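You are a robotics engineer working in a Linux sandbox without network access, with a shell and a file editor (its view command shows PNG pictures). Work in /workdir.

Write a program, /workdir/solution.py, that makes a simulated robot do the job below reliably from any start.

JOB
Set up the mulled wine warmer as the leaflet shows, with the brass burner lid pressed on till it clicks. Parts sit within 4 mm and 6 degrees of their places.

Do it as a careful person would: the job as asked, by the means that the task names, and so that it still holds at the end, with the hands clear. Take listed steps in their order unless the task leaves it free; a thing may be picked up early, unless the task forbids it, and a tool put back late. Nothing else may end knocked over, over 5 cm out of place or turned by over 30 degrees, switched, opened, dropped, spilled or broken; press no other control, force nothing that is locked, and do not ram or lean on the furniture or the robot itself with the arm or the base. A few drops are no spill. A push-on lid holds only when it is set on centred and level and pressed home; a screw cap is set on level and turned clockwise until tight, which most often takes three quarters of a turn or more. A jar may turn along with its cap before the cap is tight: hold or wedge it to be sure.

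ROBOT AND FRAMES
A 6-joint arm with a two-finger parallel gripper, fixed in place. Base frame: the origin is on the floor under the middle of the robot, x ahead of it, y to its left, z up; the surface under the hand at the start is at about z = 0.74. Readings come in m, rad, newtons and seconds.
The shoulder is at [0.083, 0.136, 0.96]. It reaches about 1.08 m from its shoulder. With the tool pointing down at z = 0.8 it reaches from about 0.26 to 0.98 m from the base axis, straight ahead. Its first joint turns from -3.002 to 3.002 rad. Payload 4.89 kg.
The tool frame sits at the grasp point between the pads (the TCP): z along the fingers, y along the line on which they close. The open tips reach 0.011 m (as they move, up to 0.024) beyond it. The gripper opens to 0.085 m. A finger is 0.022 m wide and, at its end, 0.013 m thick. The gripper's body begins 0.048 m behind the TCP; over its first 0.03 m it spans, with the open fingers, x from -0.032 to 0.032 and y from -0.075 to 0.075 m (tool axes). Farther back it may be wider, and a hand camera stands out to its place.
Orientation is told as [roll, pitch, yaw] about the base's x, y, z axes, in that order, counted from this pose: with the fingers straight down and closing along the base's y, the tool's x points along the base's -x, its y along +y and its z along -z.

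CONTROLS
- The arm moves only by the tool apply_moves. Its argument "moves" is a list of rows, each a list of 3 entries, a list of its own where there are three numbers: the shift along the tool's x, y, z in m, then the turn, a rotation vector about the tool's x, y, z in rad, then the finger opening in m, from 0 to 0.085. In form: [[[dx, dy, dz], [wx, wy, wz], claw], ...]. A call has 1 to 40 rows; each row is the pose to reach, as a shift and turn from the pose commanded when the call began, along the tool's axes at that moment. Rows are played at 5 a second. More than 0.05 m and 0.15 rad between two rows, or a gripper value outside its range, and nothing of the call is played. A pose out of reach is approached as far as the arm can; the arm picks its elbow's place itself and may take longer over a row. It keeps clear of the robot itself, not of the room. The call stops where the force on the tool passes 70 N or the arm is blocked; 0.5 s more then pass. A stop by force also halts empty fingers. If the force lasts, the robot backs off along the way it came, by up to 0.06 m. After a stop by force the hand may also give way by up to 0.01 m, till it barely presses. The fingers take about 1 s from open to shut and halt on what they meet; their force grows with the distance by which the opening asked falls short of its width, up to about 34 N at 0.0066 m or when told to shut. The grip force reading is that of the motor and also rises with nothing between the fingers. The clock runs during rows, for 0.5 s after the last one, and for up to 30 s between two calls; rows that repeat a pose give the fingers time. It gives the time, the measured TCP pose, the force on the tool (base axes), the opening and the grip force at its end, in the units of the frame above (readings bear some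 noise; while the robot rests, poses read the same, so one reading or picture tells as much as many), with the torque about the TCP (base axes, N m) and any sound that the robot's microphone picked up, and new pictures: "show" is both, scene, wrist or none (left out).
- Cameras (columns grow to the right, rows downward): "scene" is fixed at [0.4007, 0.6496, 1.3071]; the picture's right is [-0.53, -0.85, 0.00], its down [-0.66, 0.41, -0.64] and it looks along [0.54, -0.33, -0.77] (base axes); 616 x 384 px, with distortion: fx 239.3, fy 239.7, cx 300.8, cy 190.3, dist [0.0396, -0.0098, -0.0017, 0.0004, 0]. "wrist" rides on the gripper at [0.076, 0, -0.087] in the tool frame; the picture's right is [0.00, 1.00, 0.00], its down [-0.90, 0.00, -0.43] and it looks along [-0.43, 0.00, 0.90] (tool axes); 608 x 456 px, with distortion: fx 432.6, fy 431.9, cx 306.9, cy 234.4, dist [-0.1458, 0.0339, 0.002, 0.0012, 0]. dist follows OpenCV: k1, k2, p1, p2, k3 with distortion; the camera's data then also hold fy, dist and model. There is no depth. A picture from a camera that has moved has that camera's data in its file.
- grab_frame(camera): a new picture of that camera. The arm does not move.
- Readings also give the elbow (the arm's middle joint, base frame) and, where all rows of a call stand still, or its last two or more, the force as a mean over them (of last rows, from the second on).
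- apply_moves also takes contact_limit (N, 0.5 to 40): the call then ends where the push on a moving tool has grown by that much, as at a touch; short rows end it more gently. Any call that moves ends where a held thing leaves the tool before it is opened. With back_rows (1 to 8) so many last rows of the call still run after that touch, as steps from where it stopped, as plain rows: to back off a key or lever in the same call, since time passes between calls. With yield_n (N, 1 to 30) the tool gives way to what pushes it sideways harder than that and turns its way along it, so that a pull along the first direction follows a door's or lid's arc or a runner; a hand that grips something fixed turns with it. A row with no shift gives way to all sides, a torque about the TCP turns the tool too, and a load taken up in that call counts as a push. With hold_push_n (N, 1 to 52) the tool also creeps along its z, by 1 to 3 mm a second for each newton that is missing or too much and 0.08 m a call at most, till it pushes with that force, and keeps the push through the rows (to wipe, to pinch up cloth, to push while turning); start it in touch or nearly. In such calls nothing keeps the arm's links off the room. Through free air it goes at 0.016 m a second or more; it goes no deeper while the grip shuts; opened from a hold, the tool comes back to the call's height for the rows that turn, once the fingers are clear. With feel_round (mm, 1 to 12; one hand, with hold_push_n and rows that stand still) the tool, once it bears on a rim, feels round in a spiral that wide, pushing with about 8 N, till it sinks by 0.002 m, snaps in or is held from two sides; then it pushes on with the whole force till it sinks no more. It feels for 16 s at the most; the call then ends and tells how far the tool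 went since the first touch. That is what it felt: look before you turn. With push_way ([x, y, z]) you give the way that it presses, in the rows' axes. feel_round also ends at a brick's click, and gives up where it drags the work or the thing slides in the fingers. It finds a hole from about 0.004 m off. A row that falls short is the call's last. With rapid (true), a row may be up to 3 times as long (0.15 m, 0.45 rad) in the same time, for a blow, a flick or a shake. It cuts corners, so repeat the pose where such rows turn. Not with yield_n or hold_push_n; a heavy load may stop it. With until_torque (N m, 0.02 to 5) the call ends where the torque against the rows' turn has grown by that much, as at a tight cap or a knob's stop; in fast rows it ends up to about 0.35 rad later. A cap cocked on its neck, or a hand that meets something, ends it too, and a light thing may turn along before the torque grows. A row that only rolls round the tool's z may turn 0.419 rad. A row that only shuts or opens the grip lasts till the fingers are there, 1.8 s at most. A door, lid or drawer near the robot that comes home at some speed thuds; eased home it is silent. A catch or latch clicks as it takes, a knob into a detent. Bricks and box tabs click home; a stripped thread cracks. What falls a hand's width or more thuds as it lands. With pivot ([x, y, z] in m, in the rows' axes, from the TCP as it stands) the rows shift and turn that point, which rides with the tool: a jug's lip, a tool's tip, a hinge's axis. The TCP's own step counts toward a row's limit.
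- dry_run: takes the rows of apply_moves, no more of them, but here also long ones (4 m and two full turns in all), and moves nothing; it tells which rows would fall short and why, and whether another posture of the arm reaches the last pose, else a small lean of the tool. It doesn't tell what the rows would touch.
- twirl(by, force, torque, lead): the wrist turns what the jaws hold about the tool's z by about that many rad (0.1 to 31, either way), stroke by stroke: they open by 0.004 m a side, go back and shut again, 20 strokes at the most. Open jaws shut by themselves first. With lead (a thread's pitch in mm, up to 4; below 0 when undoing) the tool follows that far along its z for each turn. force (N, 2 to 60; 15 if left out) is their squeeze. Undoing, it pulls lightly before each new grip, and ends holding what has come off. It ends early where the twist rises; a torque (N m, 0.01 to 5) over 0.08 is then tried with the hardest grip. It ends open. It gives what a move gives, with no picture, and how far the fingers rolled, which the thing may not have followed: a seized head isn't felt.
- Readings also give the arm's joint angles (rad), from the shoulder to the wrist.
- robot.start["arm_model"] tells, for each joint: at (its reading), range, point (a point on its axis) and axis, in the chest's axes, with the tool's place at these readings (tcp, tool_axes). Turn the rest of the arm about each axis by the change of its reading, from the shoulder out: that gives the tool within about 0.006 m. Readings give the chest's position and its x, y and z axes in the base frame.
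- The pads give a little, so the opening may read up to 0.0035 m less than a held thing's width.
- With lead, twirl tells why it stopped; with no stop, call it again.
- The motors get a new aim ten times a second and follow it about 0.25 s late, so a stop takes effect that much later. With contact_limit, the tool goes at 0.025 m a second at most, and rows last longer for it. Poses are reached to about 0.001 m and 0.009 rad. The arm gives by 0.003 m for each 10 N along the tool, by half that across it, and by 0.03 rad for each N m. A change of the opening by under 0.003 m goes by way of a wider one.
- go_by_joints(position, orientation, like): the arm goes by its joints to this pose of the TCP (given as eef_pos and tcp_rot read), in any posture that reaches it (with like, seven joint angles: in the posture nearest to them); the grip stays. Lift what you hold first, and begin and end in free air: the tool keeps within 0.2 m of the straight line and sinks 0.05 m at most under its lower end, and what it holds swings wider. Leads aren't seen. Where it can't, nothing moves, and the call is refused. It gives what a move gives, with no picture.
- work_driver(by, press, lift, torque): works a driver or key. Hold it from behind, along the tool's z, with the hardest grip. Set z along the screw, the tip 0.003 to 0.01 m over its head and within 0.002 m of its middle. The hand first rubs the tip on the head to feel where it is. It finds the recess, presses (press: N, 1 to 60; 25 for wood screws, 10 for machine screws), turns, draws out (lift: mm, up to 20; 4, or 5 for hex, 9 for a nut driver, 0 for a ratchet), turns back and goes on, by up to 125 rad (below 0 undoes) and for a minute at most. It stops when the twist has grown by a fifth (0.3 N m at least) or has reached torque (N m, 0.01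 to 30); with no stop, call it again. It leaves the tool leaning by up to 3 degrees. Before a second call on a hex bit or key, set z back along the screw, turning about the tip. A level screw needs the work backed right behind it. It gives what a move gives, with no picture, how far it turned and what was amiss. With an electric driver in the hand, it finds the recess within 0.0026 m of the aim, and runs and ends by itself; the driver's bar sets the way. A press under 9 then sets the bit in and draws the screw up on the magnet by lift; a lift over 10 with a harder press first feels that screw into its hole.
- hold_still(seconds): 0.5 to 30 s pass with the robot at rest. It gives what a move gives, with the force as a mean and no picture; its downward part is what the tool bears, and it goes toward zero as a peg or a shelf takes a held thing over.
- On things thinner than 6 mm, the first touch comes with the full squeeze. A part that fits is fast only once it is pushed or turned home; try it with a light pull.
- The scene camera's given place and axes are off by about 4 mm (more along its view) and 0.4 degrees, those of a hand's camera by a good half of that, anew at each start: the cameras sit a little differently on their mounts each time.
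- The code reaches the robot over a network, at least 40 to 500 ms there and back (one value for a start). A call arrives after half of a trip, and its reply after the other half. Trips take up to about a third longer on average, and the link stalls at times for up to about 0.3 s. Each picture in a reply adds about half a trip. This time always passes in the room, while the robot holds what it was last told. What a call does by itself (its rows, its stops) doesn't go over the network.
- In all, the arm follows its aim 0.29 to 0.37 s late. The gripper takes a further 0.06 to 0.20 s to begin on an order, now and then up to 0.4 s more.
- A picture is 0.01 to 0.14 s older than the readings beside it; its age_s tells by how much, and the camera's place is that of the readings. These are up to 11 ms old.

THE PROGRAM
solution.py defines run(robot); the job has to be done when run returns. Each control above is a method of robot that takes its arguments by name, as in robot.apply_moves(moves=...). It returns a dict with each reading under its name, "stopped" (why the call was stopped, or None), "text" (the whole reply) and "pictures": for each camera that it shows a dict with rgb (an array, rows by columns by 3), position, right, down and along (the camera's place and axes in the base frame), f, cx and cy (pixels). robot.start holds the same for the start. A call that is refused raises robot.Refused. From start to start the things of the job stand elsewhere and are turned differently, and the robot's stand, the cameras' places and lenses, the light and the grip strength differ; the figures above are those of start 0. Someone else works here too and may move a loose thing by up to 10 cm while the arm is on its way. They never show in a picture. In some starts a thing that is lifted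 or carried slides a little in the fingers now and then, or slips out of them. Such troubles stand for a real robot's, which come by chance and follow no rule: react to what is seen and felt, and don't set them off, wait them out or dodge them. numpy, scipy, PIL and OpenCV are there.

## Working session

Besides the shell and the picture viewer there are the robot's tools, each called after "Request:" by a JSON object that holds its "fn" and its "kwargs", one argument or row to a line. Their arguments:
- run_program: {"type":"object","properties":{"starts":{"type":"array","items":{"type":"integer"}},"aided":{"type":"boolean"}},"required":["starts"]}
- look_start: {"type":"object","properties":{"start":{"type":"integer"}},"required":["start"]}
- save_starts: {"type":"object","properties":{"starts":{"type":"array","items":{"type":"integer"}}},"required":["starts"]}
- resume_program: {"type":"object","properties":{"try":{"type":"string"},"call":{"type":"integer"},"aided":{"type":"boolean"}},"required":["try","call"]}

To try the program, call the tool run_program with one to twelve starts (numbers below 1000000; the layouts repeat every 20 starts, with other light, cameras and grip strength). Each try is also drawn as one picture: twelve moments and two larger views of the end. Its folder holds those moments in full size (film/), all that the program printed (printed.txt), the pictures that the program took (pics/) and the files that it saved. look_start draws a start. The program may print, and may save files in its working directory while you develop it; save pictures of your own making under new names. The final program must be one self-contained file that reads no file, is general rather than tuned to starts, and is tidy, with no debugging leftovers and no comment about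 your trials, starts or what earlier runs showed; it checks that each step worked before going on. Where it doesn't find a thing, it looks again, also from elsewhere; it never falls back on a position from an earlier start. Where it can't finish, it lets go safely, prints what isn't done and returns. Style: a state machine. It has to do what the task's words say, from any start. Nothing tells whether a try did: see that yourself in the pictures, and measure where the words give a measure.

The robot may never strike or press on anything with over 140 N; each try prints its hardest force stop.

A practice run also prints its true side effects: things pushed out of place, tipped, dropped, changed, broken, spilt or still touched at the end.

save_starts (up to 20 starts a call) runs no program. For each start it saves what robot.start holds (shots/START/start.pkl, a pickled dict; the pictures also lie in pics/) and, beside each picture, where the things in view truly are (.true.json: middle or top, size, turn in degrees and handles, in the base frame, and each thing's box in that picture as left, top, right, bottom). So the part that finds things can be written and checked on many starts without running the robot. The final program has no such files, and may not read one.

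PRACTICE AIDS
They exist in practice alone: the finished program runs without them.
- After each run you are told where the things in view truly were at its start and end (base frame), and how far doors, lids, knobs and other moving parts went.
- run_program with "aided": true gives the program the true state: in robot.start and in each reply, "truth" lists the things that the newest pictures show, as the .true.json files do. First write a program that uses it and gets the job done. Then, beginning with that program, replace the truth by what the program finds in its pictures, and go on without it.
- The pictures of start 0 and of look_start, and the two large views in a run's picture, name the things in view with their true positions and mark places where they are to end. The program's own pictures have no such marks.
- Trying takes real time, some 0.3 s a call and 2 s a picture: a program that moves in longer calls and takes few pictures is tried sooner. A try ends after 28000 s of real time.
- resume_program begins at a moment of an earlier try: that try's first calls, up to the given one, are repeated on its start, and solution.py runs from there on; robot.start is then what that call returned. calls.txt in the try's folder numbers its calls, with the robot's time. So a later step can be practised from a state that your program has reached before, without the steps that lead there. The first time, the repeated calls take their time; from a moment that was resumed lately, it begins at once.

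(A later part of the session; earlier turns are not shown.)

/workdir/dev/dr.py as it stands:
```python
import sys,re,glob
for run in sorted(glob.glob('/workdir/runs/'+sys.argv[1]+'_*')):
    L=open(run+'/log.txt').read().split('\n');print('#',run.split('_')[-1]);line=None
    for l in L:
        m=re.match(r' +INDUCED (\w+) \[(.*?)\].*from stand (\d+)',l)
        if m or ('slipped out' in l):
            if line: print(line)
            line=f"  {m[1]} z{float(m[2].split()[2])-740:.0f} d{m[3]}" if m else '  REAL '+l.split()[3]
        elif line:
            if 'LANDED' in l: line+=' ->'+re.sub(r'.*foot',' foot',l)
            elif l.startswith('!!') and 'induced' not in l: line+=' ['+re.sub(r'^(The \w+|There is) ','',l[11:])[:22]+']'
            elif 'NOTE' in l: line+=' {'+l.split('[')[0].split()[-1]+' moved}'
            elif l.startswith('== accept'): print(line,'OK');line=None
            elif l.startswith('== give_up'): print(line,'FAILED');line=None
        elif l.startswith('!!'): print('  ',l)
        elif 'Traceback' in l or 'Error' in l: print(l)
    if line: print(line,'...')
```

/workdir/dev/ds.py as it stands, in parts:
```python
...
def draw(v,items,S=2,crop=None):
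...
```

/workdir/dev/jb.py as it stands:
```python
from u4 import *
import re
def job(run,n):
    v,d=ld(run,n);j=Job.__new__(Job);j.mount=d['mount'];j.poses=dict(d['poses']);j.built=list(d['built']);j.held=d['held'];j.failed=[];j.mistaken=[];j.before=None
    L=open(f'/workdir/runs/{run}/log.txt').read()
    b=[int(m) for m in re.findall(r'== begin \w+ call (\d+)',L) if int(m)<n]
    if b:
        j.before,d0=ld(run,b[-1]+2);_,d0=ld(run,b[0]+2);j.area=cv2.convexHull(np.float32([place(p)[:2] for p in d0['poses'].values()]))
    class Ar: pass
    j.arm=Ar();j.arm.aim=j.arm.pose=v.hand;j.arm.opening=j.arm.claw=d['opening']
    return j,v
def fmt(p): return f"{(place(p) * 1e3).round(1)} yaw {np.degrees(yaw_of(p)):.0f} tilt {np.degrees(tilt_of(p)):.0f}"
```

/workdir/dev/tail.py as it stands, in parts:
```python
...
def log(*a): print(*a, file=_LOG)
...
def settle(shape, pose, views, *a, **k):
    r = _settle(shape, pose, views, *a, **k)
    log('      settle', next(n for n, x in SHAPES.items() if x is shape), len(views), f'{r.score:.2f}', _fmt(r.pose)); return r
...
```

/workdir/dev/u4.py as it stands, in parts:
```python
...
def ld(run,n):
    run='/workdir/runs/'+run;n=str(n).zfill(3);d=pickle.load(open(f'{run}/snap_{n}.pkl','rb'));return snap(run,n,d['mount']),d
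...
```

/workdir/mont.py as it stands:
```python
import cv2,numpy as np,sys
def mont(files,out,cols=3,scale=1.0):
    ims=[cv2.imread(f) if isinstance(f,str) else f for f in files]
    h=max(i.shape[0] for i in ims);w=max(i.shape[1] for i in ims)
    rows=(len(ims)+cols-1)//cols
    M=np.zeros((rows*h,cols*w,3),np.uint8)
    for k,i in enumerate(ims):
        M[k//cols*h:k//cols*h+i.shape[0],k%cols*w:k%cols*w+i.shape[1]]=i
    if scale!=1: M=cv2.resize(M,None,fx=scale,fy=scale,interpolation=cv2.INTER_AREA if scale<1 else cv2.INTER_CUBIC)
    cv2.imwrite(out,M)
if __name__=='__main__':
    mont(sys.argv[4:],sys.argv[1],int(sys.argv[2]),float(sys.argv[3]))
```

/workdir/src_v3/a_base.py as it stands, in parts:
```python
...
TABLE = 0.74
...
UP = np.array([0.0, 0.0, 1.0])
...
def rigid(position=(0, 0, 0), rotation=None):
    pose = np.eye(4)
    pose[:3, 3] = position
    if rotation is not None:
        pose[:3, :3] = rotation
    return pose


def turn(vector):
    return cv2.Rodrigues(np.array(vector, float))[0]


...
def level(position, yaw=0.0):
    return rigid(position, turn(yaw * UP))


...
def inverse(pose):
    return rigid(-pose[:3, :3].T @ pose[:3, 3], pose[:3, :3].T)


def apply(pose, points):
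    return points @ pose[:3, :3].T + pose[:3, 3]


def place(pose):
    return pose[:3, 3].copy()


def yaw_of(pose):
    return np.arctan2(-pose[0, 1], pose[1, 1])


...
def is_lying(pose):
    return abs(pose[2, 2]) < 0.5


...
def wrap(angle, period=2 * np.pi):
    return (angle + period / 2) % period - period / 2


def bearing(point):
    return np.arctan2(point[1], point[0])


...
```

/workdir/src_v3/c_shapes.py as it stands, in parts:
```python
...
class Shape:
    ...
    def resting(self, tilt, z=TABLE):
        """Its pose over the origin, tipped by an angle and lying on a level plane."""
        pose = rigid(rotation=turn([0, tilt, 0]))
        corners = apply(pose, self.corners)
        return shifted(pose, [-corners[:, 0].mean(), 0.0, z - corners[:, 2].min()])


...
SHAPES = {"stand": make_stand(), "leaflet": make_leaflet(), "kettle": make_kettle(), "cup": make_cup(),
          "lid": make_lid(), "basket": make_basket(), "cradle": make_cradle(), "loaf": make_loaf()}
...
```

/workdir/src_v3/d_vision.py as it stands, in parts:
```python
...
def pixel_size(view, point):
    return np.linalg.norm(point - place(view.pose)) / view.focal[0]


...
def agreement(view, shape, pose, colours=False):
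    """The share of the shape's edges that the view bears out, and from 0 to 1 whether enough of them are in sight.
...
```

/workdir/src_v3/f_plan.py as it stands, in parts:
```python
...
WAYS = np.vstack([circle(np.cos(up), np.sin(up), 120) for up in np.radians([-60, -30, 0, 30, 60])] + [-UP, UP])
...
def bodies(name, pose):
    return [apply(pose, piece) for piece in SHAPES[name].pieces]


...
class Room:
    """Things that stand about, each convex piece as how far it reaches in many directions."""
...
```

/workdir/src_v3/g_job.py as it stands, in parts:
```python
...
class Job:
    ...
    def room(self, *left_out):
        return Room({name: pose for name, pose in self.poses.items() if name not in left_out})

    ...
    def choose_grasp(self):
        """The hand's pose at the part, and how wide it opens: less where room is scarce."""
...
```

Request:
{"fn": "run_program", "kwargs": {
  "starts": [312,313,314,315,316,317,318,319],
  "aided": true
}}

```text
start 312: the program ran to its end; ended at 682 s after 281 calls; force stops 0; side effects: none; picture: runs/027_start312/film.png
truly, at the start (base frame, m): iron warmer stand middle [0.596, 0.26, 0.825], turned -87.0 degrees; fuel cup middle [0.532, -0.082, 0.757], turned -64.0 degrees; copper kettle middle [0.55, 0.494, 0.784], turned 9.0 degrees; spice basket middle [0.646, -0.128, 0.769], turned -76.0 degrees; sugar cradle middle [0.44, 0.084, 0.748], turned -179.0 degrees; sugar loaf middle [0.636, 0.064, 0.791], turned 166.0 degrees; brass burner lid middle [0.472, 0.193, 0.751], turned 39.0 degrees
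truly, at the end (base frame, m): iron warmer stand middle [0.596, 0.26, 0.825], turned -87.0 degrees; fuel cup middle [0.595, 0.259, 0.767], turned 14.0 degrees; copper kettle middle [0.595, 0.259, 0.857], turned -87.0 degrees; spice basket middle [0.6, -0.091, 0.76], turned -60.0 degrees; sugar cradle middle [0.438, 0.081, 0.748], turned -180.0 degrees; sugar loaf middle [0.636, 0.064, 0.791], turned 166.0 degrees; brass burner lid middle [0.595, 0.259, 0.789], turned 133.0 degrees
The cup slipped (induced).
The lid slipped (induced).
The kettle has moved.
The kettle slipped (induced).
The basket slipped out of the fingers.
The basket was set down for a new hold.
The basket slipped (induced).
The basket was set down for a new hold.
The basket has moved.
There is no room to grasp the basket.
The basket has moved.
There is no room to grasp the basket.
The basket has moved.
Not done: the spice basket in the kettle's ring; the sugar cradle across the kettle; the sugar loaf in the cradle.

start 313: the program ran to its end; ended at 900 s after 425 calls; force stops 0; side effects: none; picture: runs/027_start313/film.png
truly, at the start (base frame, m): iron warmer stand middle [0.546, -0.286, 0.825], turned 139.0 degrees; fuel cup middle [0.764, -0.372, 0.757], turned 25.0 degrees; copper kettle middle [1.011, -0.195, 0.784], turned -32.0 degrees; spice basket middle [0.438, -0.658, 0.769], turned 172.0 degrees; sugar cradle middle [0.647, -0.485, 0.748], turned -89.0 degrees; sugar loaf middle [0.39, -0.582, 0.791], turned -119.0 degrees; brass burner lid middle [0.359, -0.402, 0.751], turned -141.0 degrees
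truly, at the end (base frame, m): iron warmer stand middle [0.546, -0.286, 0.825], turned 139.0 degrees; copper kettle middle [0.547, -0.287, 0.857], turned -41.0 degrees; spice basket middle [0.546, -0.288, 0.846], turned -29.0 degrees; sugar cradle middle [0.546, -0.285, 0.902], turned -41.0 degrees; sugar loaf middle [0.546, -0.284, 0.947], turned -155.0 degrees
The cup slipped (induced).
The lid isn't between the fingers.
The lid has moved.
The lid slipped (induced).
The lid was set down for a new hold.
The kettle slipped (induced).
The basket slipped (induced).
The basket was set down for a new hold.
The cradle slipped (induced).
The loaf slipped (induced).
The loaf was set down for a new hold.
The mulled wine warmer is set up.

start 314: the program ran to its end; ended at 773 s after 320 calls; force stops 0; side effects: none; picture: runs/027_start314/film.png
truly, at the start (base frame, m): iron warmer stand middle [0.47, -0.342, 0.825], turned 133.0 degrees; fuel cup middle [0.278, -0.586, 0.757], turned -168.0 degrees; copper kettle middle [0.69, -0.204, 0.784], turned 145.0 degrees; spice basket middle [0.432, -0.704, 0.769], turned 139.0 degrees; sugar cradle middle [0.449, -0.566, 0.748], turned -31.0 degrees; sugar loaf middle [0.336, -0.731, 0.791], turned 37.0 degrees; brass burner lid middle [0.556, -0.805, 0.751], turned 24.0 degrees; leaflet middle [0.774, -0.603, 0.873], turned -148.0 degrees
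truly, at the end (base frame, m): iron warmer stand middle [0.47, -0.342, 0.825], turned 133.0 degrees; fuel cup middle [0.471, -0.341, 0.767], turned -135.0 degrees; copper kettle middle [0.469, -0.342, 0.857], turned 133.0 degrees; spice basket middle [0.397, -0.758, 0.76], turned 148.0 degrees; sugar cradle middle [0.449, -0.566, 0.748], turned -31.0 degrees; sugar loaf middle [0.336, -0.731, 0.791], turned 37.0 degrees; leaflet middle [0.774, -0.603, 0.873], turned -148.0 degrees
The cup slipped (induced).
The lid needs another hold.
The lid was set down for a new hold.
The lid slipped (induced).
The lid slipped out of the fingers.
The lid slipped out of the fingers.
The kettle slipped (induced).
The basket slipped out of the fingers.
There is no room to grasp the basket.
There is no room to grasp the basket.
There is no room to grasp the basket.
There is no room to grasp the basket.
There is no room to grasp the basket.
There is no room to grasp the basket.
There is no room to grasp the basket.
There is no room to grasp the basket.
Not done: the spice basket in the kettle's ring; the sugar cradle across the kettle; the sugar loaf in the cradle.

start 315: the program ran to its end; ended at 600 s after 303 calls; force stops 0; side effects: ww kettle was dropped, not set down; ww cradle was dropped, not set down; picture: runs/027_start315/film.png
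truly, at the start (base frame, m): iron warmer stand middle [0.474, 0.075, 0.825], turned 97.0 degrees; fuel cup middle [0.77, -0.22, 0.757], turned 55.0 degrees; copper kettle middle [0.621, 0.311, 0.784], turned -12.0 degrees; spice basket middle [0.506, -0.259, 0.769], turned 95.0 degrees; sugar cradle middle [0.626, -0.051, 0.748], turned 83.0 degrees; sugar loaf middle [0.653, -0.229, 0.791], turned -6.0 degrees; brass burner lid middle [0.457, -0.119, 0.751], turned -125.0 degrees
truly, at the end (base frame, m): iron warmer stand middle [0.474, 0.075, 0.825], turned 97.0 degrees; fuel cup middle [0.474, 0.075, 0.767], turned 28.0 degrees; copper kettle middle [0.474, 0.075, 0.857], turned -83.0 degrees; spice basket middle [0.474, 0.074, 0.846], turned 112.0 degrees; sugar cradle middle [0.474, 0.076, 0.902], turned 97.0 degrees; sugar loaf middle [0.475, 0.076, 0.947], turned -15.0 degrees; brass burner lid middle [0.474, 0.075, 0.789], turned -29.0 degrees
The fingers didn't get round the cup.
The cup has moved.
The cup slipped (induced).
The lid slipped (induced).
The kettle slipped (induced).
The basket slipped (induced).
The cradle slipped (induced).
The loaf slipped (induced).
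The mulled wine warmer is set up.

start 316: the program ran to its end; ended at 943 s after 431 calls; force stops 0; side effects: ww kettle was dropped, not set down; ww cradle was dropped, not set down; picture: runs/027_start316/film.png
truly, at the start (base frame, m): iron warmer stand middle [0.531, 0.23, 0.825], turned -59.0 degrees; fuel cup middle [0.469, 0.064, 0.757], turned -118.0 degrees; copper kettle middle [0.691, 0.563, 0.784], turned 101.0 degrees; spice basket middle [0.698, 0.074, 0.769], turned 72.0 degrees; sugar cradle middle [0.696, 0.227, 0.748], turned -80.0 degrees; sugar loaf middle [0.445, -0.048, 0.791], turned 106.0 degrees; brass burner lid middle [0.615, -0.101, 0.751], turned 36.0 degrees
truly, at the end (base frame, m): iron warmer stand middle [0.531, 0.23, 0.825], turned -59.0 degrees; fuel cup middle [0.53, 0.23, 0.767], turned 151.0 degrees; copper kettle middle [0.531, 0.228, 0.857], turned 121.0 degrees; spice basket middle [0.531, 0.229, 0.846], turned 63.0 degrees; sugar cradle middle [0.531, 0.229, 0.902], turned -60.0 degrees; sugar loaf middle [0.53, 0.229, 0.947], turned -161.0 degrees
The cup slipped (induced).
The cup was set down for a new hold.
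The lid slipped (induced).
The lid slipped out of the fingers.
The lid slipped out of the fingers.
The kettle slipped (induced).
The basket slipped (induced).
The cradle slipped (induced).
The cradle slipped out of the fingers.
The loaf slipped (induced).
The loaf was set down for a new hold.
The mulled wine warmer is set up.

start 317: the program ran to its end; ended at 994 s after 408 calls; force stops 0; side effects: none; picture: runs/027_start317/film.png
truly, at the start (base frame, m): iron warmer stand middle [0.541, 0.097, 0.825], turned -140.0 degrees; fuel cup middle [0.735, 0.014, 0.757], turned -89.0 degrees; copper kettle middle [0.663, 0.419, 0.784], turned -163.0 degrees; spice basket middle [0.607, -0.166, 0.769], turned 119.0 degrees; sugar cradle middle [0.72, -0.332, 0.748], turned -44.0 degrees; sugar loaf middle [0.77, -0.074, 0.791], turned 14.0 degrees; brass burner lid middle [0.482, -0.077, 0.751], turned 71.0 degrees
truly, at the end (base frame, m): iron warmer stand middle [0.541, 0.097, 0.825], turned -140.0 degrees; fuel cup middle [0.54, 0.097, 0.767], turned -82.0 degrees; copper kettle middle [0.541, 0.097, 0.857], turned -141.0 degrees; spice basket middle [0.54, 0.096, 0.846], turned 71.0 degrees; sugar cradle middle [0.542, 0.098, 0.902], turned 40.0 degrees; sugar loaf middle [0.68, 0.086, 0.76], turned -29.0 degrees; brass burner lid middle [0.54, 0.097, 0.789], turned 62.0 degrees
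The cup slipped out of the fingers.
The cup slipped (induced).
The lid slipped (induced).
The lid was set down for a new hold.
The kettle slipped (induced).
The basket slipped (induced).
The basket has moved.
The basket was set down for a new hold.
The cradle slipped (induced).
The loaf slipped (induced).
There is no room to grasp the loaf.
There is no room to grasp the loaf.
There is no room to grasp the loaf.
There is no room to grasp the loaf.
There is no room to grasp the loaf.
There is no room to grasp the loaf.
There is no room to grasp the loaf.
There is no room to grasp the loaf.
Not done: the sugar loaf in the cradle.

start 318: the program ran to its end; ended at 1344 s after 486 calls; force stops 0; side effects: ww kettle was dropped, not set down; ww sugar was dropped, not set down; picture: runs/027_start318/film.png
truly, at the start (base frame, m): iron warmer stand middle [0.346, -0.419, 0.825], turned 151.0 degrees; fuel cup middle [0.457, -0.612, 0.757], turned 2.0 degrees; copper kettle middle [0.66, -0.259, 0.784], turned -67.0 degrees; spice basket middle [0.194, -0.664, 0.769], turned 160.0 degrees; sugar cradle middle [0.534, -0.489, 0.748], turned -129.0 degrees; sugar loaf middle [0.287, -0.795, 0.791], turned -106.0 degrees; brass burner lid middle [0.325, -0.613, 0.751], turned 174.0 degrees
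truly, at the end (base frame, m): iron warmer stand middle [0.346, -0.419, 0.825], turned 151.0 degrees; copper kettle middle [0.344, -0.418, 0.857], turned -28.0 degrees; spice basket middle [0.344, -0.419, 0.846], turned 4.0 degrees; sugar cradle middle [0.344, -0.418, 0.902], turned -29.0 degrees; sugar loaf middle [0.344, -0.418, 0.947], turned -51.0 degrees
The cup slipped (induced).
The lid slipped (induced).
The kettle slipped (induced).
The basket slipped (induced).
The basket has moved.
The basket was set down for a new hold.
The basket was set down for a new hold.
The basket slipped out of the fingers.
The cradle slipped (induced).
The cradle was set down for a new hold.
The loaf slipped (induced).
The loaf met something on the table.
The loaf was set down for a new hold.
The mulled wine warmer is set up.

start 319: the program ran to its end; ended at 1066 s after 317 calls; force stops 0; side effects: none; picture: runs/027_start319/film.png
truly, at the start (base frame, m): iron warmer stand middle [0.498, 0.246, 0.825], turned -145.0 degrees; fuel cup middle [0.703, 0.32, 0.757], turned -131.0 degrees; copper kettle middle [0.579, 0.481, 0.784], turned -13.0 degrees; spice basket middle [0.621, 0.03, 0.769], turned 156.0 degrees; sugar cradle middle [0.647, -0.107, 0.748], turned 85.0 degrees; sugar loaf middle [0.707, 0.171, 0.791], turned 141.0 degrees; brass burner lid middle [0.698, 0.088, 0.751], turned -74.0 degrees
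truly, at the end (base frame, m): iron warmer stand middle [0.498, 0.246, 0.825], turned -145.0 degrees; fuel cup middle [0.497, 0.246, 0.767], turned -155.0 degrees; copper kettle middle [0.498, 0.246, 0.857], turned 35.0 degrees; spice basket middle [0.498, 0.246, 0.846], turned -116.0 degrees; sugar cradle middle [0.539, 0.176, 0.754], turned -141.0 degrees; sugar loaf middle [0.709, 0.171, 0.791], turned 142.0 degrees
The cup slipped (induced).
The lid slipped (induced).
The lid slipped out of the fingers.
The kettle slipped (induced).
The basket slipped (induced).
The basket was set down for a new hold.
The cradle slipped (induced).
There is no room to grasp the cradle.
There is no room to grasp the cradle.
There is no room to grasp the cradle.
There is no room to grasp the cradle.
There is no room to grasp the cradle.
There is no room to grasp the cradle.
There is no room to grasp the cradle.
There is no room to grasp the cradle.
Not done: the sugar cradle across the kettle; the sugar loaf in the cradle.
```

```bash
cd /workdir; python3 dev/dr.py 027; for s in 312 314 317 319; do echo "--- $s"; grep -E "FOUND|FOLLOW|LANDED|TROUBLE" runs/027_start$s/log.txt | tail -14 | cut -c1-190; done; cat dev/u4.py dev/u10.py
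```

```text
# start312
  cup z128 d0 -> foot 0.75 tilt 0 OK
  lid z121 d53 -> foot 0.74 tilt 0 OK
   !! TROUBLE The kettle has moved
  kettle z71 d149 -> foot 0.74 tilt 0 OK
  REAL basket -> foot 0.732 tilt 90 [was set down for a new]
  basket z173 d103 -> foot 0.733 tilt 90 [was set down for a new] [has moved] [no room to grasp the b] [has moved] [no room to grasp the b] [has moved] FAILED
# start313
  cup z41 d0 -> foot 0.75 tilt 0 OK
   !! TROUBLE The lid isn't between the fingers
   !! TROUBLE The lid has moved
  lid z77 d60 -> foot 0.738 tilt 13 [was set down for a new] OK
  kettle z121 d233 -> foot 0.74 tilt 0 OK
  basket z150 d119 -> foot 0.732 tilt 90 [was set down for a new] OK
  cradle z190 d197 -> foot 0.74 tilt 0 OK
  loaf z190 d28 -> foot 0.881 tilt 51 [was set down for a new] OK
# start314
  cup z130 d69 -> foot 0.74 tilt 0 OK
   !! TROUBLE The lid needs another hold
   !! TROUBLE The lid was set down for a new hold
  lid z69 d1 -> foot 0.777 tilt 10
  REAL lid -> foot 0.74 tilt 0
  REAL lid -> foot 0.74 tilt 3 OK
  kettle z26 d177 -> foot 0.74 tilt 0 OK
  REAL basket -> foot 0.737 tilt 90 [no room to grasp the b] [no room to grasp the b] [no room to grasp the b] [no room to grasp the b] [no room to grasp the b] [no room to grasp the b] [no room to grasp the b] [no room to grasp the b] FAILED
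# start315
   !! TROUBLE The fingers didn't get round the cup
   !! TROUBLE The cup has moved
  cup z77 d0 -> foot 0.75 tilt 0 OK
  lid z154 d180 -> foot 0.74 tilt 0 OK
  kettle z190 d91 -> foot 0.74 tilt 0 OK
  basket z108 d1 -> foot 0.817 tilt 0 OK
  cradle z148 d148 -> foot 0.74 tilt 0 OK
  loaf z68 d162 -> foot 0.74 tilt 0 OK
# start316
  cup z126 d30 -> foot 0.747 tilt 14 [was set down for a new] OK
  lid z69 d1 -> foot 0.779 tilt 0
  REAL lid -> foot 0.74 tilt 0
  REAL lid -> foot 0.74 tilt 0 OK
  kettle z190 d76 -> foot 0.74 tilt 0 OK
  basket z108 d1 -> foot 0.817 tilt 0 OK
  cradle z181 d130 -> foot 0.74 tilt 0
  REAL cradle -> foot 0.74 tilt 0 OK
  loaf z118 d145 -> foot 0.725 tilt 94 [was set down for a new] OK
# start317
  REAL cup -> foot 0.74 tilt 0
  cup z30 d130 -> foot 0.74 tilt 0 OK
  lid z103 d31 -> foot 0.749 tilt 29 [was set down for a new] OK
  kettle z139 d168 -> foot 0.74 tilt 0 OK
  basket z131 d135 -> foot 0.737 tilt 90 [has moved] [was set down for a new] OK
  cradle z155 d152 -> foot 0.74 tilt 0 OK
  loaf z144 d123 -> foot 0.724 tilt 94 [no room to grasp the l] [no room to grasp the l] [no room to grasp the l] [no room to grasp the l] [no room to grasp the l] [no room to grasp the l] [no room to grasp the l] [no room to grasp the l] FAILED
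# start318
  cup z39 d141 -> foot 0.74 tilt 0 OK
  lid z25 d135 -> foot 0.74 tilt 0 OK
  kettle z179 d179 -> foot 0.738 tilt 2 OK
  basket z164 d128 -> foot 0.736 tilt 90 [has moved] [was set down for a new] [was set down for a new]
  REAL basket -> foot 0.74 tilt 0 OK
  cradle z195 d1 -> foot 0.893 tilt 3 [was set down for a new] OK
  loaf z190 d53 -> foot 0.734 tilt 94 [met something on the t] [was set down for a new] OK
# start319
  cup z41 d0 -> foot 0.75 tilt 0 OK
  lid z50 d141 -> foot 0.74 tilt 0
  REAL lid -> foot 0.74 tilt 0 OK
  kettle z25 d230 -> foot 0.74 tilt 0 OK
  basket z125 d136 -> foot 0.736 tilt 90 [was set down for a new] OK
  cradle z190 d60 -> foot 0.739 tilt 168 [no room to grasp the c] [no room to grasp the c] [no room to grasp the c] [no room to grasp the c] [no room to grasp the c] [no room to grasp the c] [no room to grasp the c] [no room to grasp the c] FAILED
--- 312
   FOLLOW basket True [444.  279.  761.9] yaw 128.1 tilt 90.6  TRUE [0.426, 0.302] foot 0.733 yaw -142.0 tilt 90
   FOLLOW basket True [444. 279. 761.] yaw 127.5 tilt 89.7  TRUE [0.426, 0.302] foot 0.733 yaw -142.0 tilt 90
!! TROUBLE The basket was set down for a new hold
   FOUND basket [625.5 -77.3 760. ] yaw -150.2 tilt 90.0  TRUE [0.6, -0.091] foot 0.733 yaw -60.0 tilt 90
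   FOLLOW basket False [621.5  47.6 760. ] yaw 55.9 tilt 90.0  TRUE [0.6, -0.091] foot 0.733 yaw -60.0 tilt 90
!! TROUBLE The basket has moved
!! TROUBLE There is no room to grasp the basket
   FOUND basket [625.7 -78.4 760. ] yaw -150.2 tilt 90.0  TRUE [0.6, -0.091] foot 0.733 yaw -60.0 tilt 90
   FOLLOW basket False [621.4  47.8 760. ] yaw 55.4 tilt 90.0  TRUE [0.6, -0.091] foot 0.733 yaw -60.0 tilt 90
!! TROUBLE The basket has moved
!! TROUBLE There is no room to grasp the basket
   FOUND basket [625.8 -78.3 760. ] yaw -150.1 tilt 90.0  TRUE [0.6, -0.091] foot 0.733 yaw -60.0 tilt 90
   FOLLOW basket False [621.5  47.2 760. ] yaw 55.7 tilt 90.0  TRUE [0.6, -0.091] foot 0.733 yaw -60.0 tilt 90
!! TROUBLE The basket has moved
--- 314
   FOUND basket [ 411.6 -732.   760. ] yaw -121.3 tilt 90.0  TRUE [0.397, -0.758] foot 0.737 yaw 148.0 tilt 90
!! TROUBLE There is no room to grasp the basket
   FOUND basket [ 411.9 -732.3  760. ] yaw -121.5 tilt 90.0  TRUE [0.397, -0.758] foot 0.737 yaw 148.0 tilt 90
!! TROUBLE There is no room to grasp the basket
   FOUND basket [ 412.  -732.5  760. ] yaw -121.5 tilt 90.0  TRUE [0.397, -0.758] foot 0.737 yaw 148.0 tilt 90
!! TROUBLE There is no room to grasp the basket
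   FOUND basket [ 411.9 -732.4  760. ] yaw -121.3 tilt 90.0  TRUE [0.397, -0.758] foot 0.737 yaw 148.0 tilt 90
!! TROUBLE There is no room to grasp the basket
   FOUND basket [ 411.6 -732.   760. ] yaw -121.2 tilt 90.0  TRUE [0.397, -0.758] foot 0.737 yaw 148.0 tilt 90
!! TROUBLE There is no room to grasp the basket
   FOUND basket [ 411.6 -732.2  760. ] yaw -121.3 tilt 90.0  TRUE [0.397, -0.758] foot 0.737 yaw 148.0 tilt 90
!! TROUBLE There is no room to grasp the basket
   FOUND basket [ 411.8 -732.2  760. ] yaw -121.4 tilt 90.0  TRUE [0.397, -0.758] foot 0.737 yaw 148.0 tilt 90
!! TROUBLE There is no room to grasp the basket
--- 317
   FOUND loaf [656.9  38.6 763.1] yaw 64.0 tilt 93.4  TRUE [0.68, 0.086] foot 0.724 yaw -29.0 tilt 94
!! TROUBLE There is no room to grasp the loaf
   FOUND loaf [657.2  38.7 763.1] yaw 64.0 tilt 93.4  TRUE [0.68, 0.086] foot 0.724 yaw -29.0 tilt 94
!! TROUBLE There is no room to grasp the loaf
   FOUND loaf [657.1  38.7 763.1] yaw 63.9 tilt 93.4  TRUE [0.68, 0.086] foot 0.724 yaw -29.0 tilt 94
!! TROUBLE There is no room to grasp the loaf
   FOUND loaf [657.1  38.7 763.1] yaw 64.0 tilt 93.4  TRUE [0.68, 0.086] foot 0.724 yaw -29.0 tilt 94
!! TROUBLE There is no room to grasp the loaf
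   FOUND loaf [657.1  38.5 763.1] yaw 63.9 tilt 93.4  TRUE [0.68, 0.086] foot 0.724 yaw -29.0 tilt 94
!! TROUBLE There is no room to grasp the loaf
   FOUND loaf [657.1  38.7 763.1] yaw 64.0 tilt 93.4  TRUE [0.68, 0.086] foot 0.724 yaw -29.0 tilt 94
!! TROUBLE There is no room to grasp the loaf
   FOUND loaf [657.1  38.6 763.1] yaw 64.1 tilt 93.4  TRUE [0.68, 0.086] foot 0.724 yaw -29.0 tilt 94
!! TROUBLE There is no room to grasp the loaf
--- 319
   FOUND cradle [541.3 175.3 757.3] yaw 39.2 tilt 180.0  TRUE [0.539, 0.176] foot 0.739 yaw -141.0 tilt 168
!! TROUBLE There is no room to grasp the cradle
   FOUND cradle [541.  175.6 757.3] yaw 39.2 tilt 180.0  TRUE [0.539, 0.176] foot 0.739 yaw -141.0 tilt 168
!! TROUBLE There is no room to grasp the cradle
   FOUND cradle [541.2 175.6 757.3] yaw 39.2 tilt 180.0  TRUE [0.539, 0.176] foot 0.739 yaw -141.0 tilt 168
!! TROUBLE There is no room to grasp the cradle
   FOUND cradle [540.7 175.4 757.3] yaw 39.2 tilt 180.0  TRUE [0.539, 0.176] foot 0.739 yaw -141.0 tilt 168
!! TROUBLE There is no room to grasp the cradle
   FOUND cradle [540.8 175.3 757.3] yaw 39.2 tilt 180.0  TRUE [0.539, 0.176] foot 0.739 yaw -141.0 tilt 168
!! TROUBLE There is no room to grasp the cradle
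   FOUND cradle [541.1 175.6 757.3] yaw 39.2 tilt 180.0  TRUE [0.539, 0.176] foot 0.739 yaw -141.0 tilt 168
!! TROUBLE There is no room to grasp the cradle
   FOUND cradle [540.9 175.5 757.3] yaw 39.2 tilt 180.0  TRUE [0.539, 0.176] foot 0.739 yaw -141.0 tilt 168
!! TROUBLE There is no room to grasp the cradle
from ds import *
def ld(run,n):
    run='/workdir/runs/'+run;n=str(n).zfill(3);d=pickle.load(open(f'{run}/snap_{n}.pkl','rb'));return snap(run,n,d['mount']),d
if __name__=='__main__':
    v,d=ld('025_start56',187);w=v.past(bodies('kettle',v.hand@d['held']))
    a=draw(w,[(SHAPES['stand'],d['poses']['stand'])],1)
    v,d=ld('025_start56',344);b=draw(v,[(SHAPES['basket'],d['poses']['basket'])],1)
    v,d=ld('025_start57',45);c=draw(v,[(SHAPES['cup'],d['poses']['cup'])],1)
    v,d=ld('025_start59',84);e=draw(v,[],1)
    mont([a,b,c,e],'/workdir/pics/a.png',2)
from ex import *
ims=[]
for a in sys.argv[1:]:
    run,n,part=a.split(':')
    for k in (0,2):
        v,d=ld(run,int(n)+k);t=v.truth.get(part);sh=SHAPES[part]
        if not t: ims.append(draw(v,[],1));continue
        p=tpose(part,t);f=settle(sh,p,[v],colours=True);print(a,agreement(v,sh,p),f.score,agreement(v,sh,f.pose),fmt(f.pose),t['centre'])
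        ims.append(cv2.resize(draw(v,[(sh,p)],4,25),(456,456)) if part!='kettle' else draw(v,[(sh,p)],1))
mont(ims,'/workdir/pics/a.png',2)
```

```bash
cd /workdir/dev; cat ds.py | head -70; for s in 312 314 317 319; do ls ../runs/027_start$s/snap_* | tail -7 | xargs -n1 basename | tr '\n' ' '; echo; done; cat > w1.py <<'E'
from jb import *
import glob
ims=[]
for s in (312,314,317,319):
    run=f'027_start{s}';n=int(sorted(glob.glob(f'/workdir/runs/{run}/snap_*'))[-1][-7:-4])
    v,d=ld(run,n);ims.append(draw(v,[(SHAPES[k],p) for k,p in d['poses'].items()],1))
mont(ims,'/workdir/pics/a.png',2)
E
python3 w1.py
```

```text
import sys,pickle,glob,time; sys.path.insert(0,'/workdir')
from mont import mont
for f in ('a_base','b_arm','c_shapes','d_vision','e_finder','f_plan','g_job'): exec(compile(open(f'/workdir/src/{f}.py').read(),f,'exec'))
def snap(run,n,mount=None):
    d=pickle.load(open(f'{run}/snap_{n}.pkl','rb'));pic=d['pic']
    if pic['rgb'].ndim<3: pic['rgb']=cv2.imdecode(pic['rgb'],1)[:,:,::-1]
    hand=d['hand'] if 'hand' in d else rigid(d['p'],d['R'])
    v=View(pic,mount,hand,d['opening']) if pic['f']>400 else View(pic)
    v.truth={t['name'].split()[-1]:t for t in d['truth'] or []}
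    return v
def tpose(n,t):
    p=level(np.array([*t['centre'][:2],t['foot_top_z'][0]]),np.radians(t['yaw']))
    if n=='leaflet': p=p@rigid([.134,-.0965,0])
    return p
def truth(run):
    T={}
    for f in glob.glob(run+'/snap_*.pkl'):
        for t in pickle.load(open(f,'rb'))['truth']:
            if 'leaflet' in t['name'] and t['size'][0]!=.42: continue
            T[t['name'].split()[-1]]=t
    return {n:tpose(n,t) for n,t in T.items() if n in SHAPES}
def draw(v,items,S=2,crop=None):
    im=v.rgb[:,:,::-1].copy();e=cv2.morphologyEx(v.blocked,cv2.MORPH_GRADIENT,np.ones((2,2),np.uint8))>0;im[e]=(0,255,255)
    im=cv2.resize(im,None,fx=S,fy=S,interpolation=cv2.INTER_CUBIC);al=[]
    for sh,p in items:
        _,px,nm,c=trace(v,sh,p);s=v.index(px)[2]
        if not s.any(): continue
        px,nm,c=px[s],nm[s],c[s];o,f=v.nearest_edges(px,nm,2,c);al.append(px)
        for q,g in zip((px+.5)*S-.5,f&(abs(o)<1)): cv2.circle(im,(int(q[0]*16),int(q[1]*16)),int(9*S**.7),(0,200,0) if g else (255,0,255),-1,cv2.LINE_AA,4)
    if crop and al:
        u=np.vstack(al);lo=np.maximum((u.min(0)-crop)*S,0).astype(int);hi=((u.max(0)+crop)*S).astype(int);im=im[lo[1]:hi[1],lo[0]:hi[0]]
    return im
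RUNS=[r for r in sorted(glob.glob('/workdir/runs/00[89]_*')) if not r.endswith('25')]
snap_268.pkl snap_270.pkl snap_272.pkl snap_274.pkl snap_276.pkl snap_278.pkl snap_280.pkl 
snap_307.pkl snap_309.pkl snap_311.pkl snap_313.pkl snap_315.pkl snap_317.pkl snap_319.pkl 
snap_395.pkl snap_397.pkl snap_399.pkl snap_401.pkl snap_403.pkl snap_405.pkl snap_407.pkl 
snap_304.pkl snap_306.pkl snap_308.pkl snap_310.pkl snap_312.pkl snap_314.pkl snap_316.pkl 
```

View /workdir/pics/a.png

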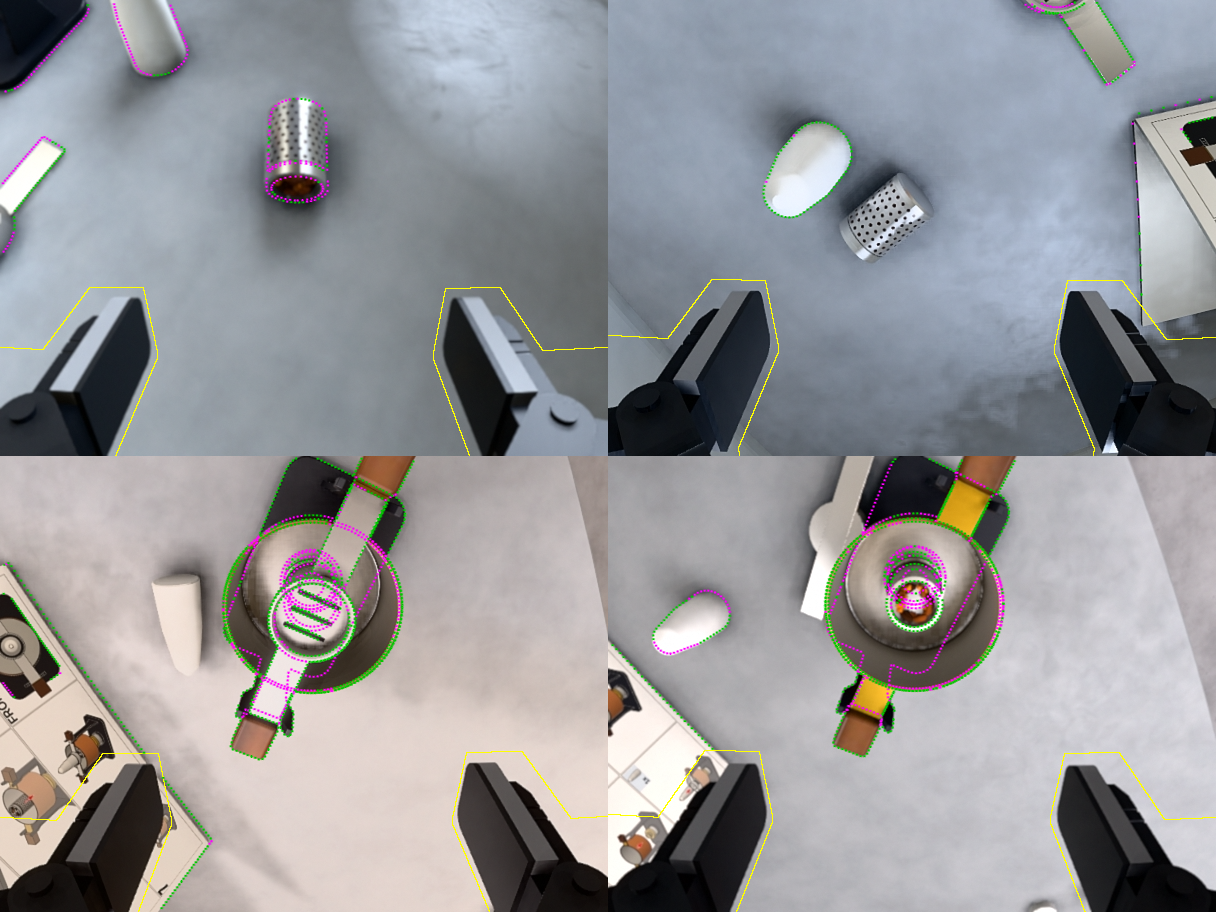

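```bash
cd /workdir; tail -42 runs/027_start312/log.txt | cut -c1-150 | grep -v "apply_moves" | head -40; cd dev; cat > w2.py <<'E'
from jb import *
ims=[]
for n in (276,278,280):
    v,d=ld('027_start312',n);sh=SHAPES['basket']
    p=level([.6257,-.0783,.76],np.radians(-150.1))@rigid(rotation=turn([0,np.pi/2,0]))
    f=settle(sh,p,[v]);print(f.score,fmt(f.pose),agreement(v,sh,f.pose),pixel_size(v,place(p)),v.noise)
    ims.append(cv2.resize(draw(v,[(sh,f.pose)],5,25),(456,456)))
mont(ims,'/workdir/pics/a.png',3)
E
python3 w2.py
```

```text
      settle basket 1 0.00 [651.3  92.4 760. ] yaw -121.0 tilt 90.0
      settle basket 1 0.71 [621.4  47.8 760. ] yaw 55.4 tilt 90.0
   FOLLOW basket False [621.4  47.8 760. ] yaw 55.4 tilt 90.0  TRUE [0.6, -0.091] foot 0.733 yaw -60.0 tilt 90
!! TROUBLE The basket has moved
== approach basket call 274 cpu 161
!! TROUBLE There is no room to grasp the basket
== search basket call 274 cpu 164
   #276 look
   #278 look
      settle basket 1 0.75 [ 575.6 -107.2  760. ] yaw 30.2 tilt 90.0
      settle basket 1 0.77 [ 575.5 -107.3  760. ] yaw 30.1 tilt 90.0
      settle basket 1 0.75 [ 575.6 -107.3  760. ] yaw 30.2 tilt 90.0
      settle basket 1 0.88 [626.1 -78.  760. ] yaw -149.8 tilt 90.0
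      settle basket 1 0.88 [626.1 -78.  760. ] yaw -149.8 tilt 90.0
      settle basket 1 0.88 [626.1 -78.  760. ] yaw -149.8 tilt 90.0
      settle basket 2 0.86 [625.8 -78.3 760. ] yaw -150.1 tilt 90.0
   FOUND basket [625.8 -78.3 760. ] yaw -150.1 tilt 90.0  TRUE [0.6, -0.091] foot 0.733 yaw -60.0 tilt 90
== approach basket call 278 cpu 171
   #280 look
      settle basket 1 0.61 [626.2 -76.7 760. ] yaw -150.4 tilt 90.0
      settle basket 1 0.61 [626.2 -76.7 760. ] yaw -150.4 tilt 90.0
      settle basket 1 0.61 [626.3 -76.7 760. ] yaw -150.4 tilt 90.0
      settle basket 1 0.60 [626.3 -76.8 760. ] yaw -150.5 tilt 90.0
      settle basket 1 0.39 [621.9 -72.1 760. ] yaw -140.4 tilt 90.0
      settle basket 1 0.19 [ 574.9 -106.8  760. ] yaw 30.6 tilt 90.0
      settle basket 1 0.30 [ 572.7 -102.7  760. ] yaw 25.1 tilt 90.0
      settle basket 1 0.07 [ 575.4 -107.1  760. ] yaw 36.3 tilt 90.0
      settle basket 1 0.61 [626.3 -76.7 760. ] yaw -150.4 tilt 90.0
      settle basket 1 0.72 [621.5  47.2 760. ] yaw 55.7 tilt 90.0
      settle basket 1 0.72 [621.5  47.2 760. ] yaw 55.6 tilt 90.0
      settle basket 1 0.48 [622.7  41.1 760. ] yaw 60.2 tilt 90.0
      settle basket 1 0.00 [651.6  92.2 760. ] yaw -122.6 tilt 90.0
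      settle basket 1 0.00 [653.4  91.9 760. ] yaw -126.1 tilt 90.0
      settle basket 1 0.00 [651.1  92.3 760. ] yaw -121.0 tilt 90.0
      settle basket 1 0.72 [621.5  47.2 760. ] yaw 55.7 tilt 90.0
   FOLLOW basket False [621.5  47.2 760. ] yaw 55.7 tilt 90.0  TRUE [0.6, -0.091] foot 0.733 yaw -60.0 tilt 90
!! TROUBLE The basket has moved
== give_up basket call 280 cpu 177
0.8609068393707275 [625.2 -78.5 760. ] yaw -149 tilt 90 (np.float32(0.86090684), np.float32(1.0)) 0.0008512193998316691 1.0618645
0.8831683993339539 [626.1 -78.  760. ] yaw -150 tilt 90 (np.float32(0.8831684), np.float32(1.0)) 0.0008061429556998867 1.1101545
0.5974552035331726 [626.3 -76.8 760. ] yaw -150 tilt 90 (np.float32(0.5974552), np.float32(1.0)) 0.0007236618992259515 0.9500853
```

View /workdir/pics/a.png

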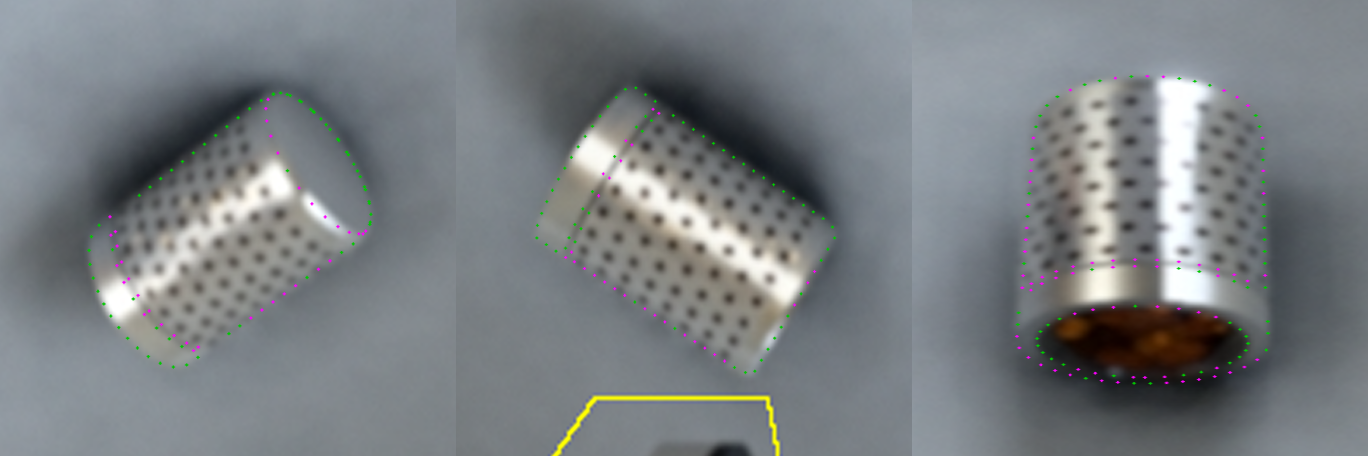

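```bash
cd /workdir; for r in 020 021 022 023 024 025 026 027; do python3 dev/dr.py $r; done | grep REAL | sed 's/\[.*\]//' | awk '{print $2, $5, $7, $NF}' | sort | uniq -c; for r in 020 021 022 023 024 025 026 027; do ls -d runs/${r}_* | wc -l; done | tr '\n' ' '; cat dev/ed.py
```

```text
      1 basket   FAILED
      2 basket 0.732 90 90
      1 basket 0.736 90 OK
      1 basket 0.737 90 FAILED
      4 basket 0.74 0 OK
      1 basket {cup {kettle FAILED
      1 cradle 0.74 0 0
      3 cradle 0.74 0 OK
      1 cup 0.74 0 0
      3 cup 0.74 0 OK
      1 kettle   kettle
      2 kettle 0.74 0 OK
      1 lid 0.738 11 FAILED
      2 lid 0.74 0 0
      4 lid 0.74 0 OK
      1 lid 0.74 3 OK
      1 loaf 0.733 94 OK
4 1 6 6 8 6 12 8 def sub(f,a,b,cnt=1):
    f='/workdir/'+f;s=open(f).read(); assert a in s,(f,a); open(f,'w').write(s.replace(a,b,cnt))
def between(f,a,b,new):
    f='/workdir/'+f;s=open(f).read(); i=s.index(a); j=s.index(b,i) if b else len(s); open(f,'w').write(s[:i]+new+s[j:])
A,B,C,D,E_,F,G=['src/'+n+'.py' for n in 'a_base b_arm c_shapes d_vision e_finder f_plan g_job'.split()]
T='dev/tail.py'Traceback (most recent call last):
  File "/workdir/dev/dr.py", line 3, in <module>
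    L=open(run+'/log.txt').read().split('\n');print('#',run.split('_')[-1]);line=None
      ~~~~^^^^^^^^^^^^^^^^
FileNotFoundError: [Errno 2] No such file or directory: '/workdir/runs/021_start0/log.txt'
```

```bash
cd /workdir/dev; cat > mc.py <<'E'
from jb import *
import glob,collections
rng=np.random.default_rng(0)
cases=[]
for run in sorted(glob.glob('/workdir/runs/02[67]_*')):
    L=open(run+'/log.txt').read();run=run.split('/')[-1]
    for part,n in re.findall(r'== begin (\w+) call (\d+)',L): cases.append((run,part,int(n)+2))
want=sys.argv[1].split(',');N=int(sys.argv[2]);res=collections.Counter();t0=time.time()
for run,part,n in cases:
    for w in want:
        p,tilt=w.split(':');tilt=float(tilt)
        if p!=part: continue
        try: j,v=job(run,n)
        except Exception as e: continue
        if part not in j.poses: continue
        sh=SHAPES[part];a,b=place(j.poses[part]),place(j.poses['stand']);room=j.room(part);k=0
        rng=np.random.default_rng(n)
        while k<N:
            s=a+(b-a)*rng.random()+rng.normal(0,.04,3);s[2]=0
            pose=level(s,rng.random()*6.28)@(sh.resting(tilt) if tilt else level(TABLE*UP))
            g=(np.array([(x@WAYS.T).min(0) for x in bodies(part,pose)])[:,None]-room.extents).max(2).min()
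            if g<0: continue
            k+=1;j.poses[part]=pose
            try: r=j.choose_grasp();res[w,'ok']+=1
            except Trouble:
                res[w,'no']+=1
                near=min((o for o in j.poses if o!=part),key=lambda o:(np.array([(x@WAYS.T).min(0) for x in bodies(part,pose)])[:,None]-Room({o:j.poses[o]}).extents).max(2).min())
                if len(sys.argv)>3: print(run,w,near,'gap %.0f'%(g*1e3),(apply(inverse(j.poses['stand']),apply(pose,.03*UP))*1e3).round(),'%.0f'%np.degrees(wrap(bearing(pose[:3,2] if is_lying(pose) else pose[:3,0])-yaw_of(j.poses['stand']))))
print(dict(res),'%.0f s'%(time.time()-t0))
E
(python3 mc.py basket:1.5708,loaf:1.63,cup:1.5708 6 &  python3 mc.py cradle:0,basket:0,loaf:0,lid:0,cup:0,kettle:0 4; wait)
```

```text
{('basket:1.5708', 'no'): 9, ('basket:1.5708', 'ok'): 111, ('loaf:1.63', 'ok'): 98, ('loaf:1.63', 'no'): 4, ('cup:1.5708', 'ok'): 112, ('cup:1.5708', 'no'): 2} 259 s
{('lid:0', 'ok'): 80, ('kettle:0', 'ok'): 80, ('basket:0', 'ok'): 80, ('cradle:0', 'ok'): 71, ('loaf:0', 'ok'): 68, ('cup:0', 'ok'): 76, ('cradle:0', 'no'): 1} 437 s
```

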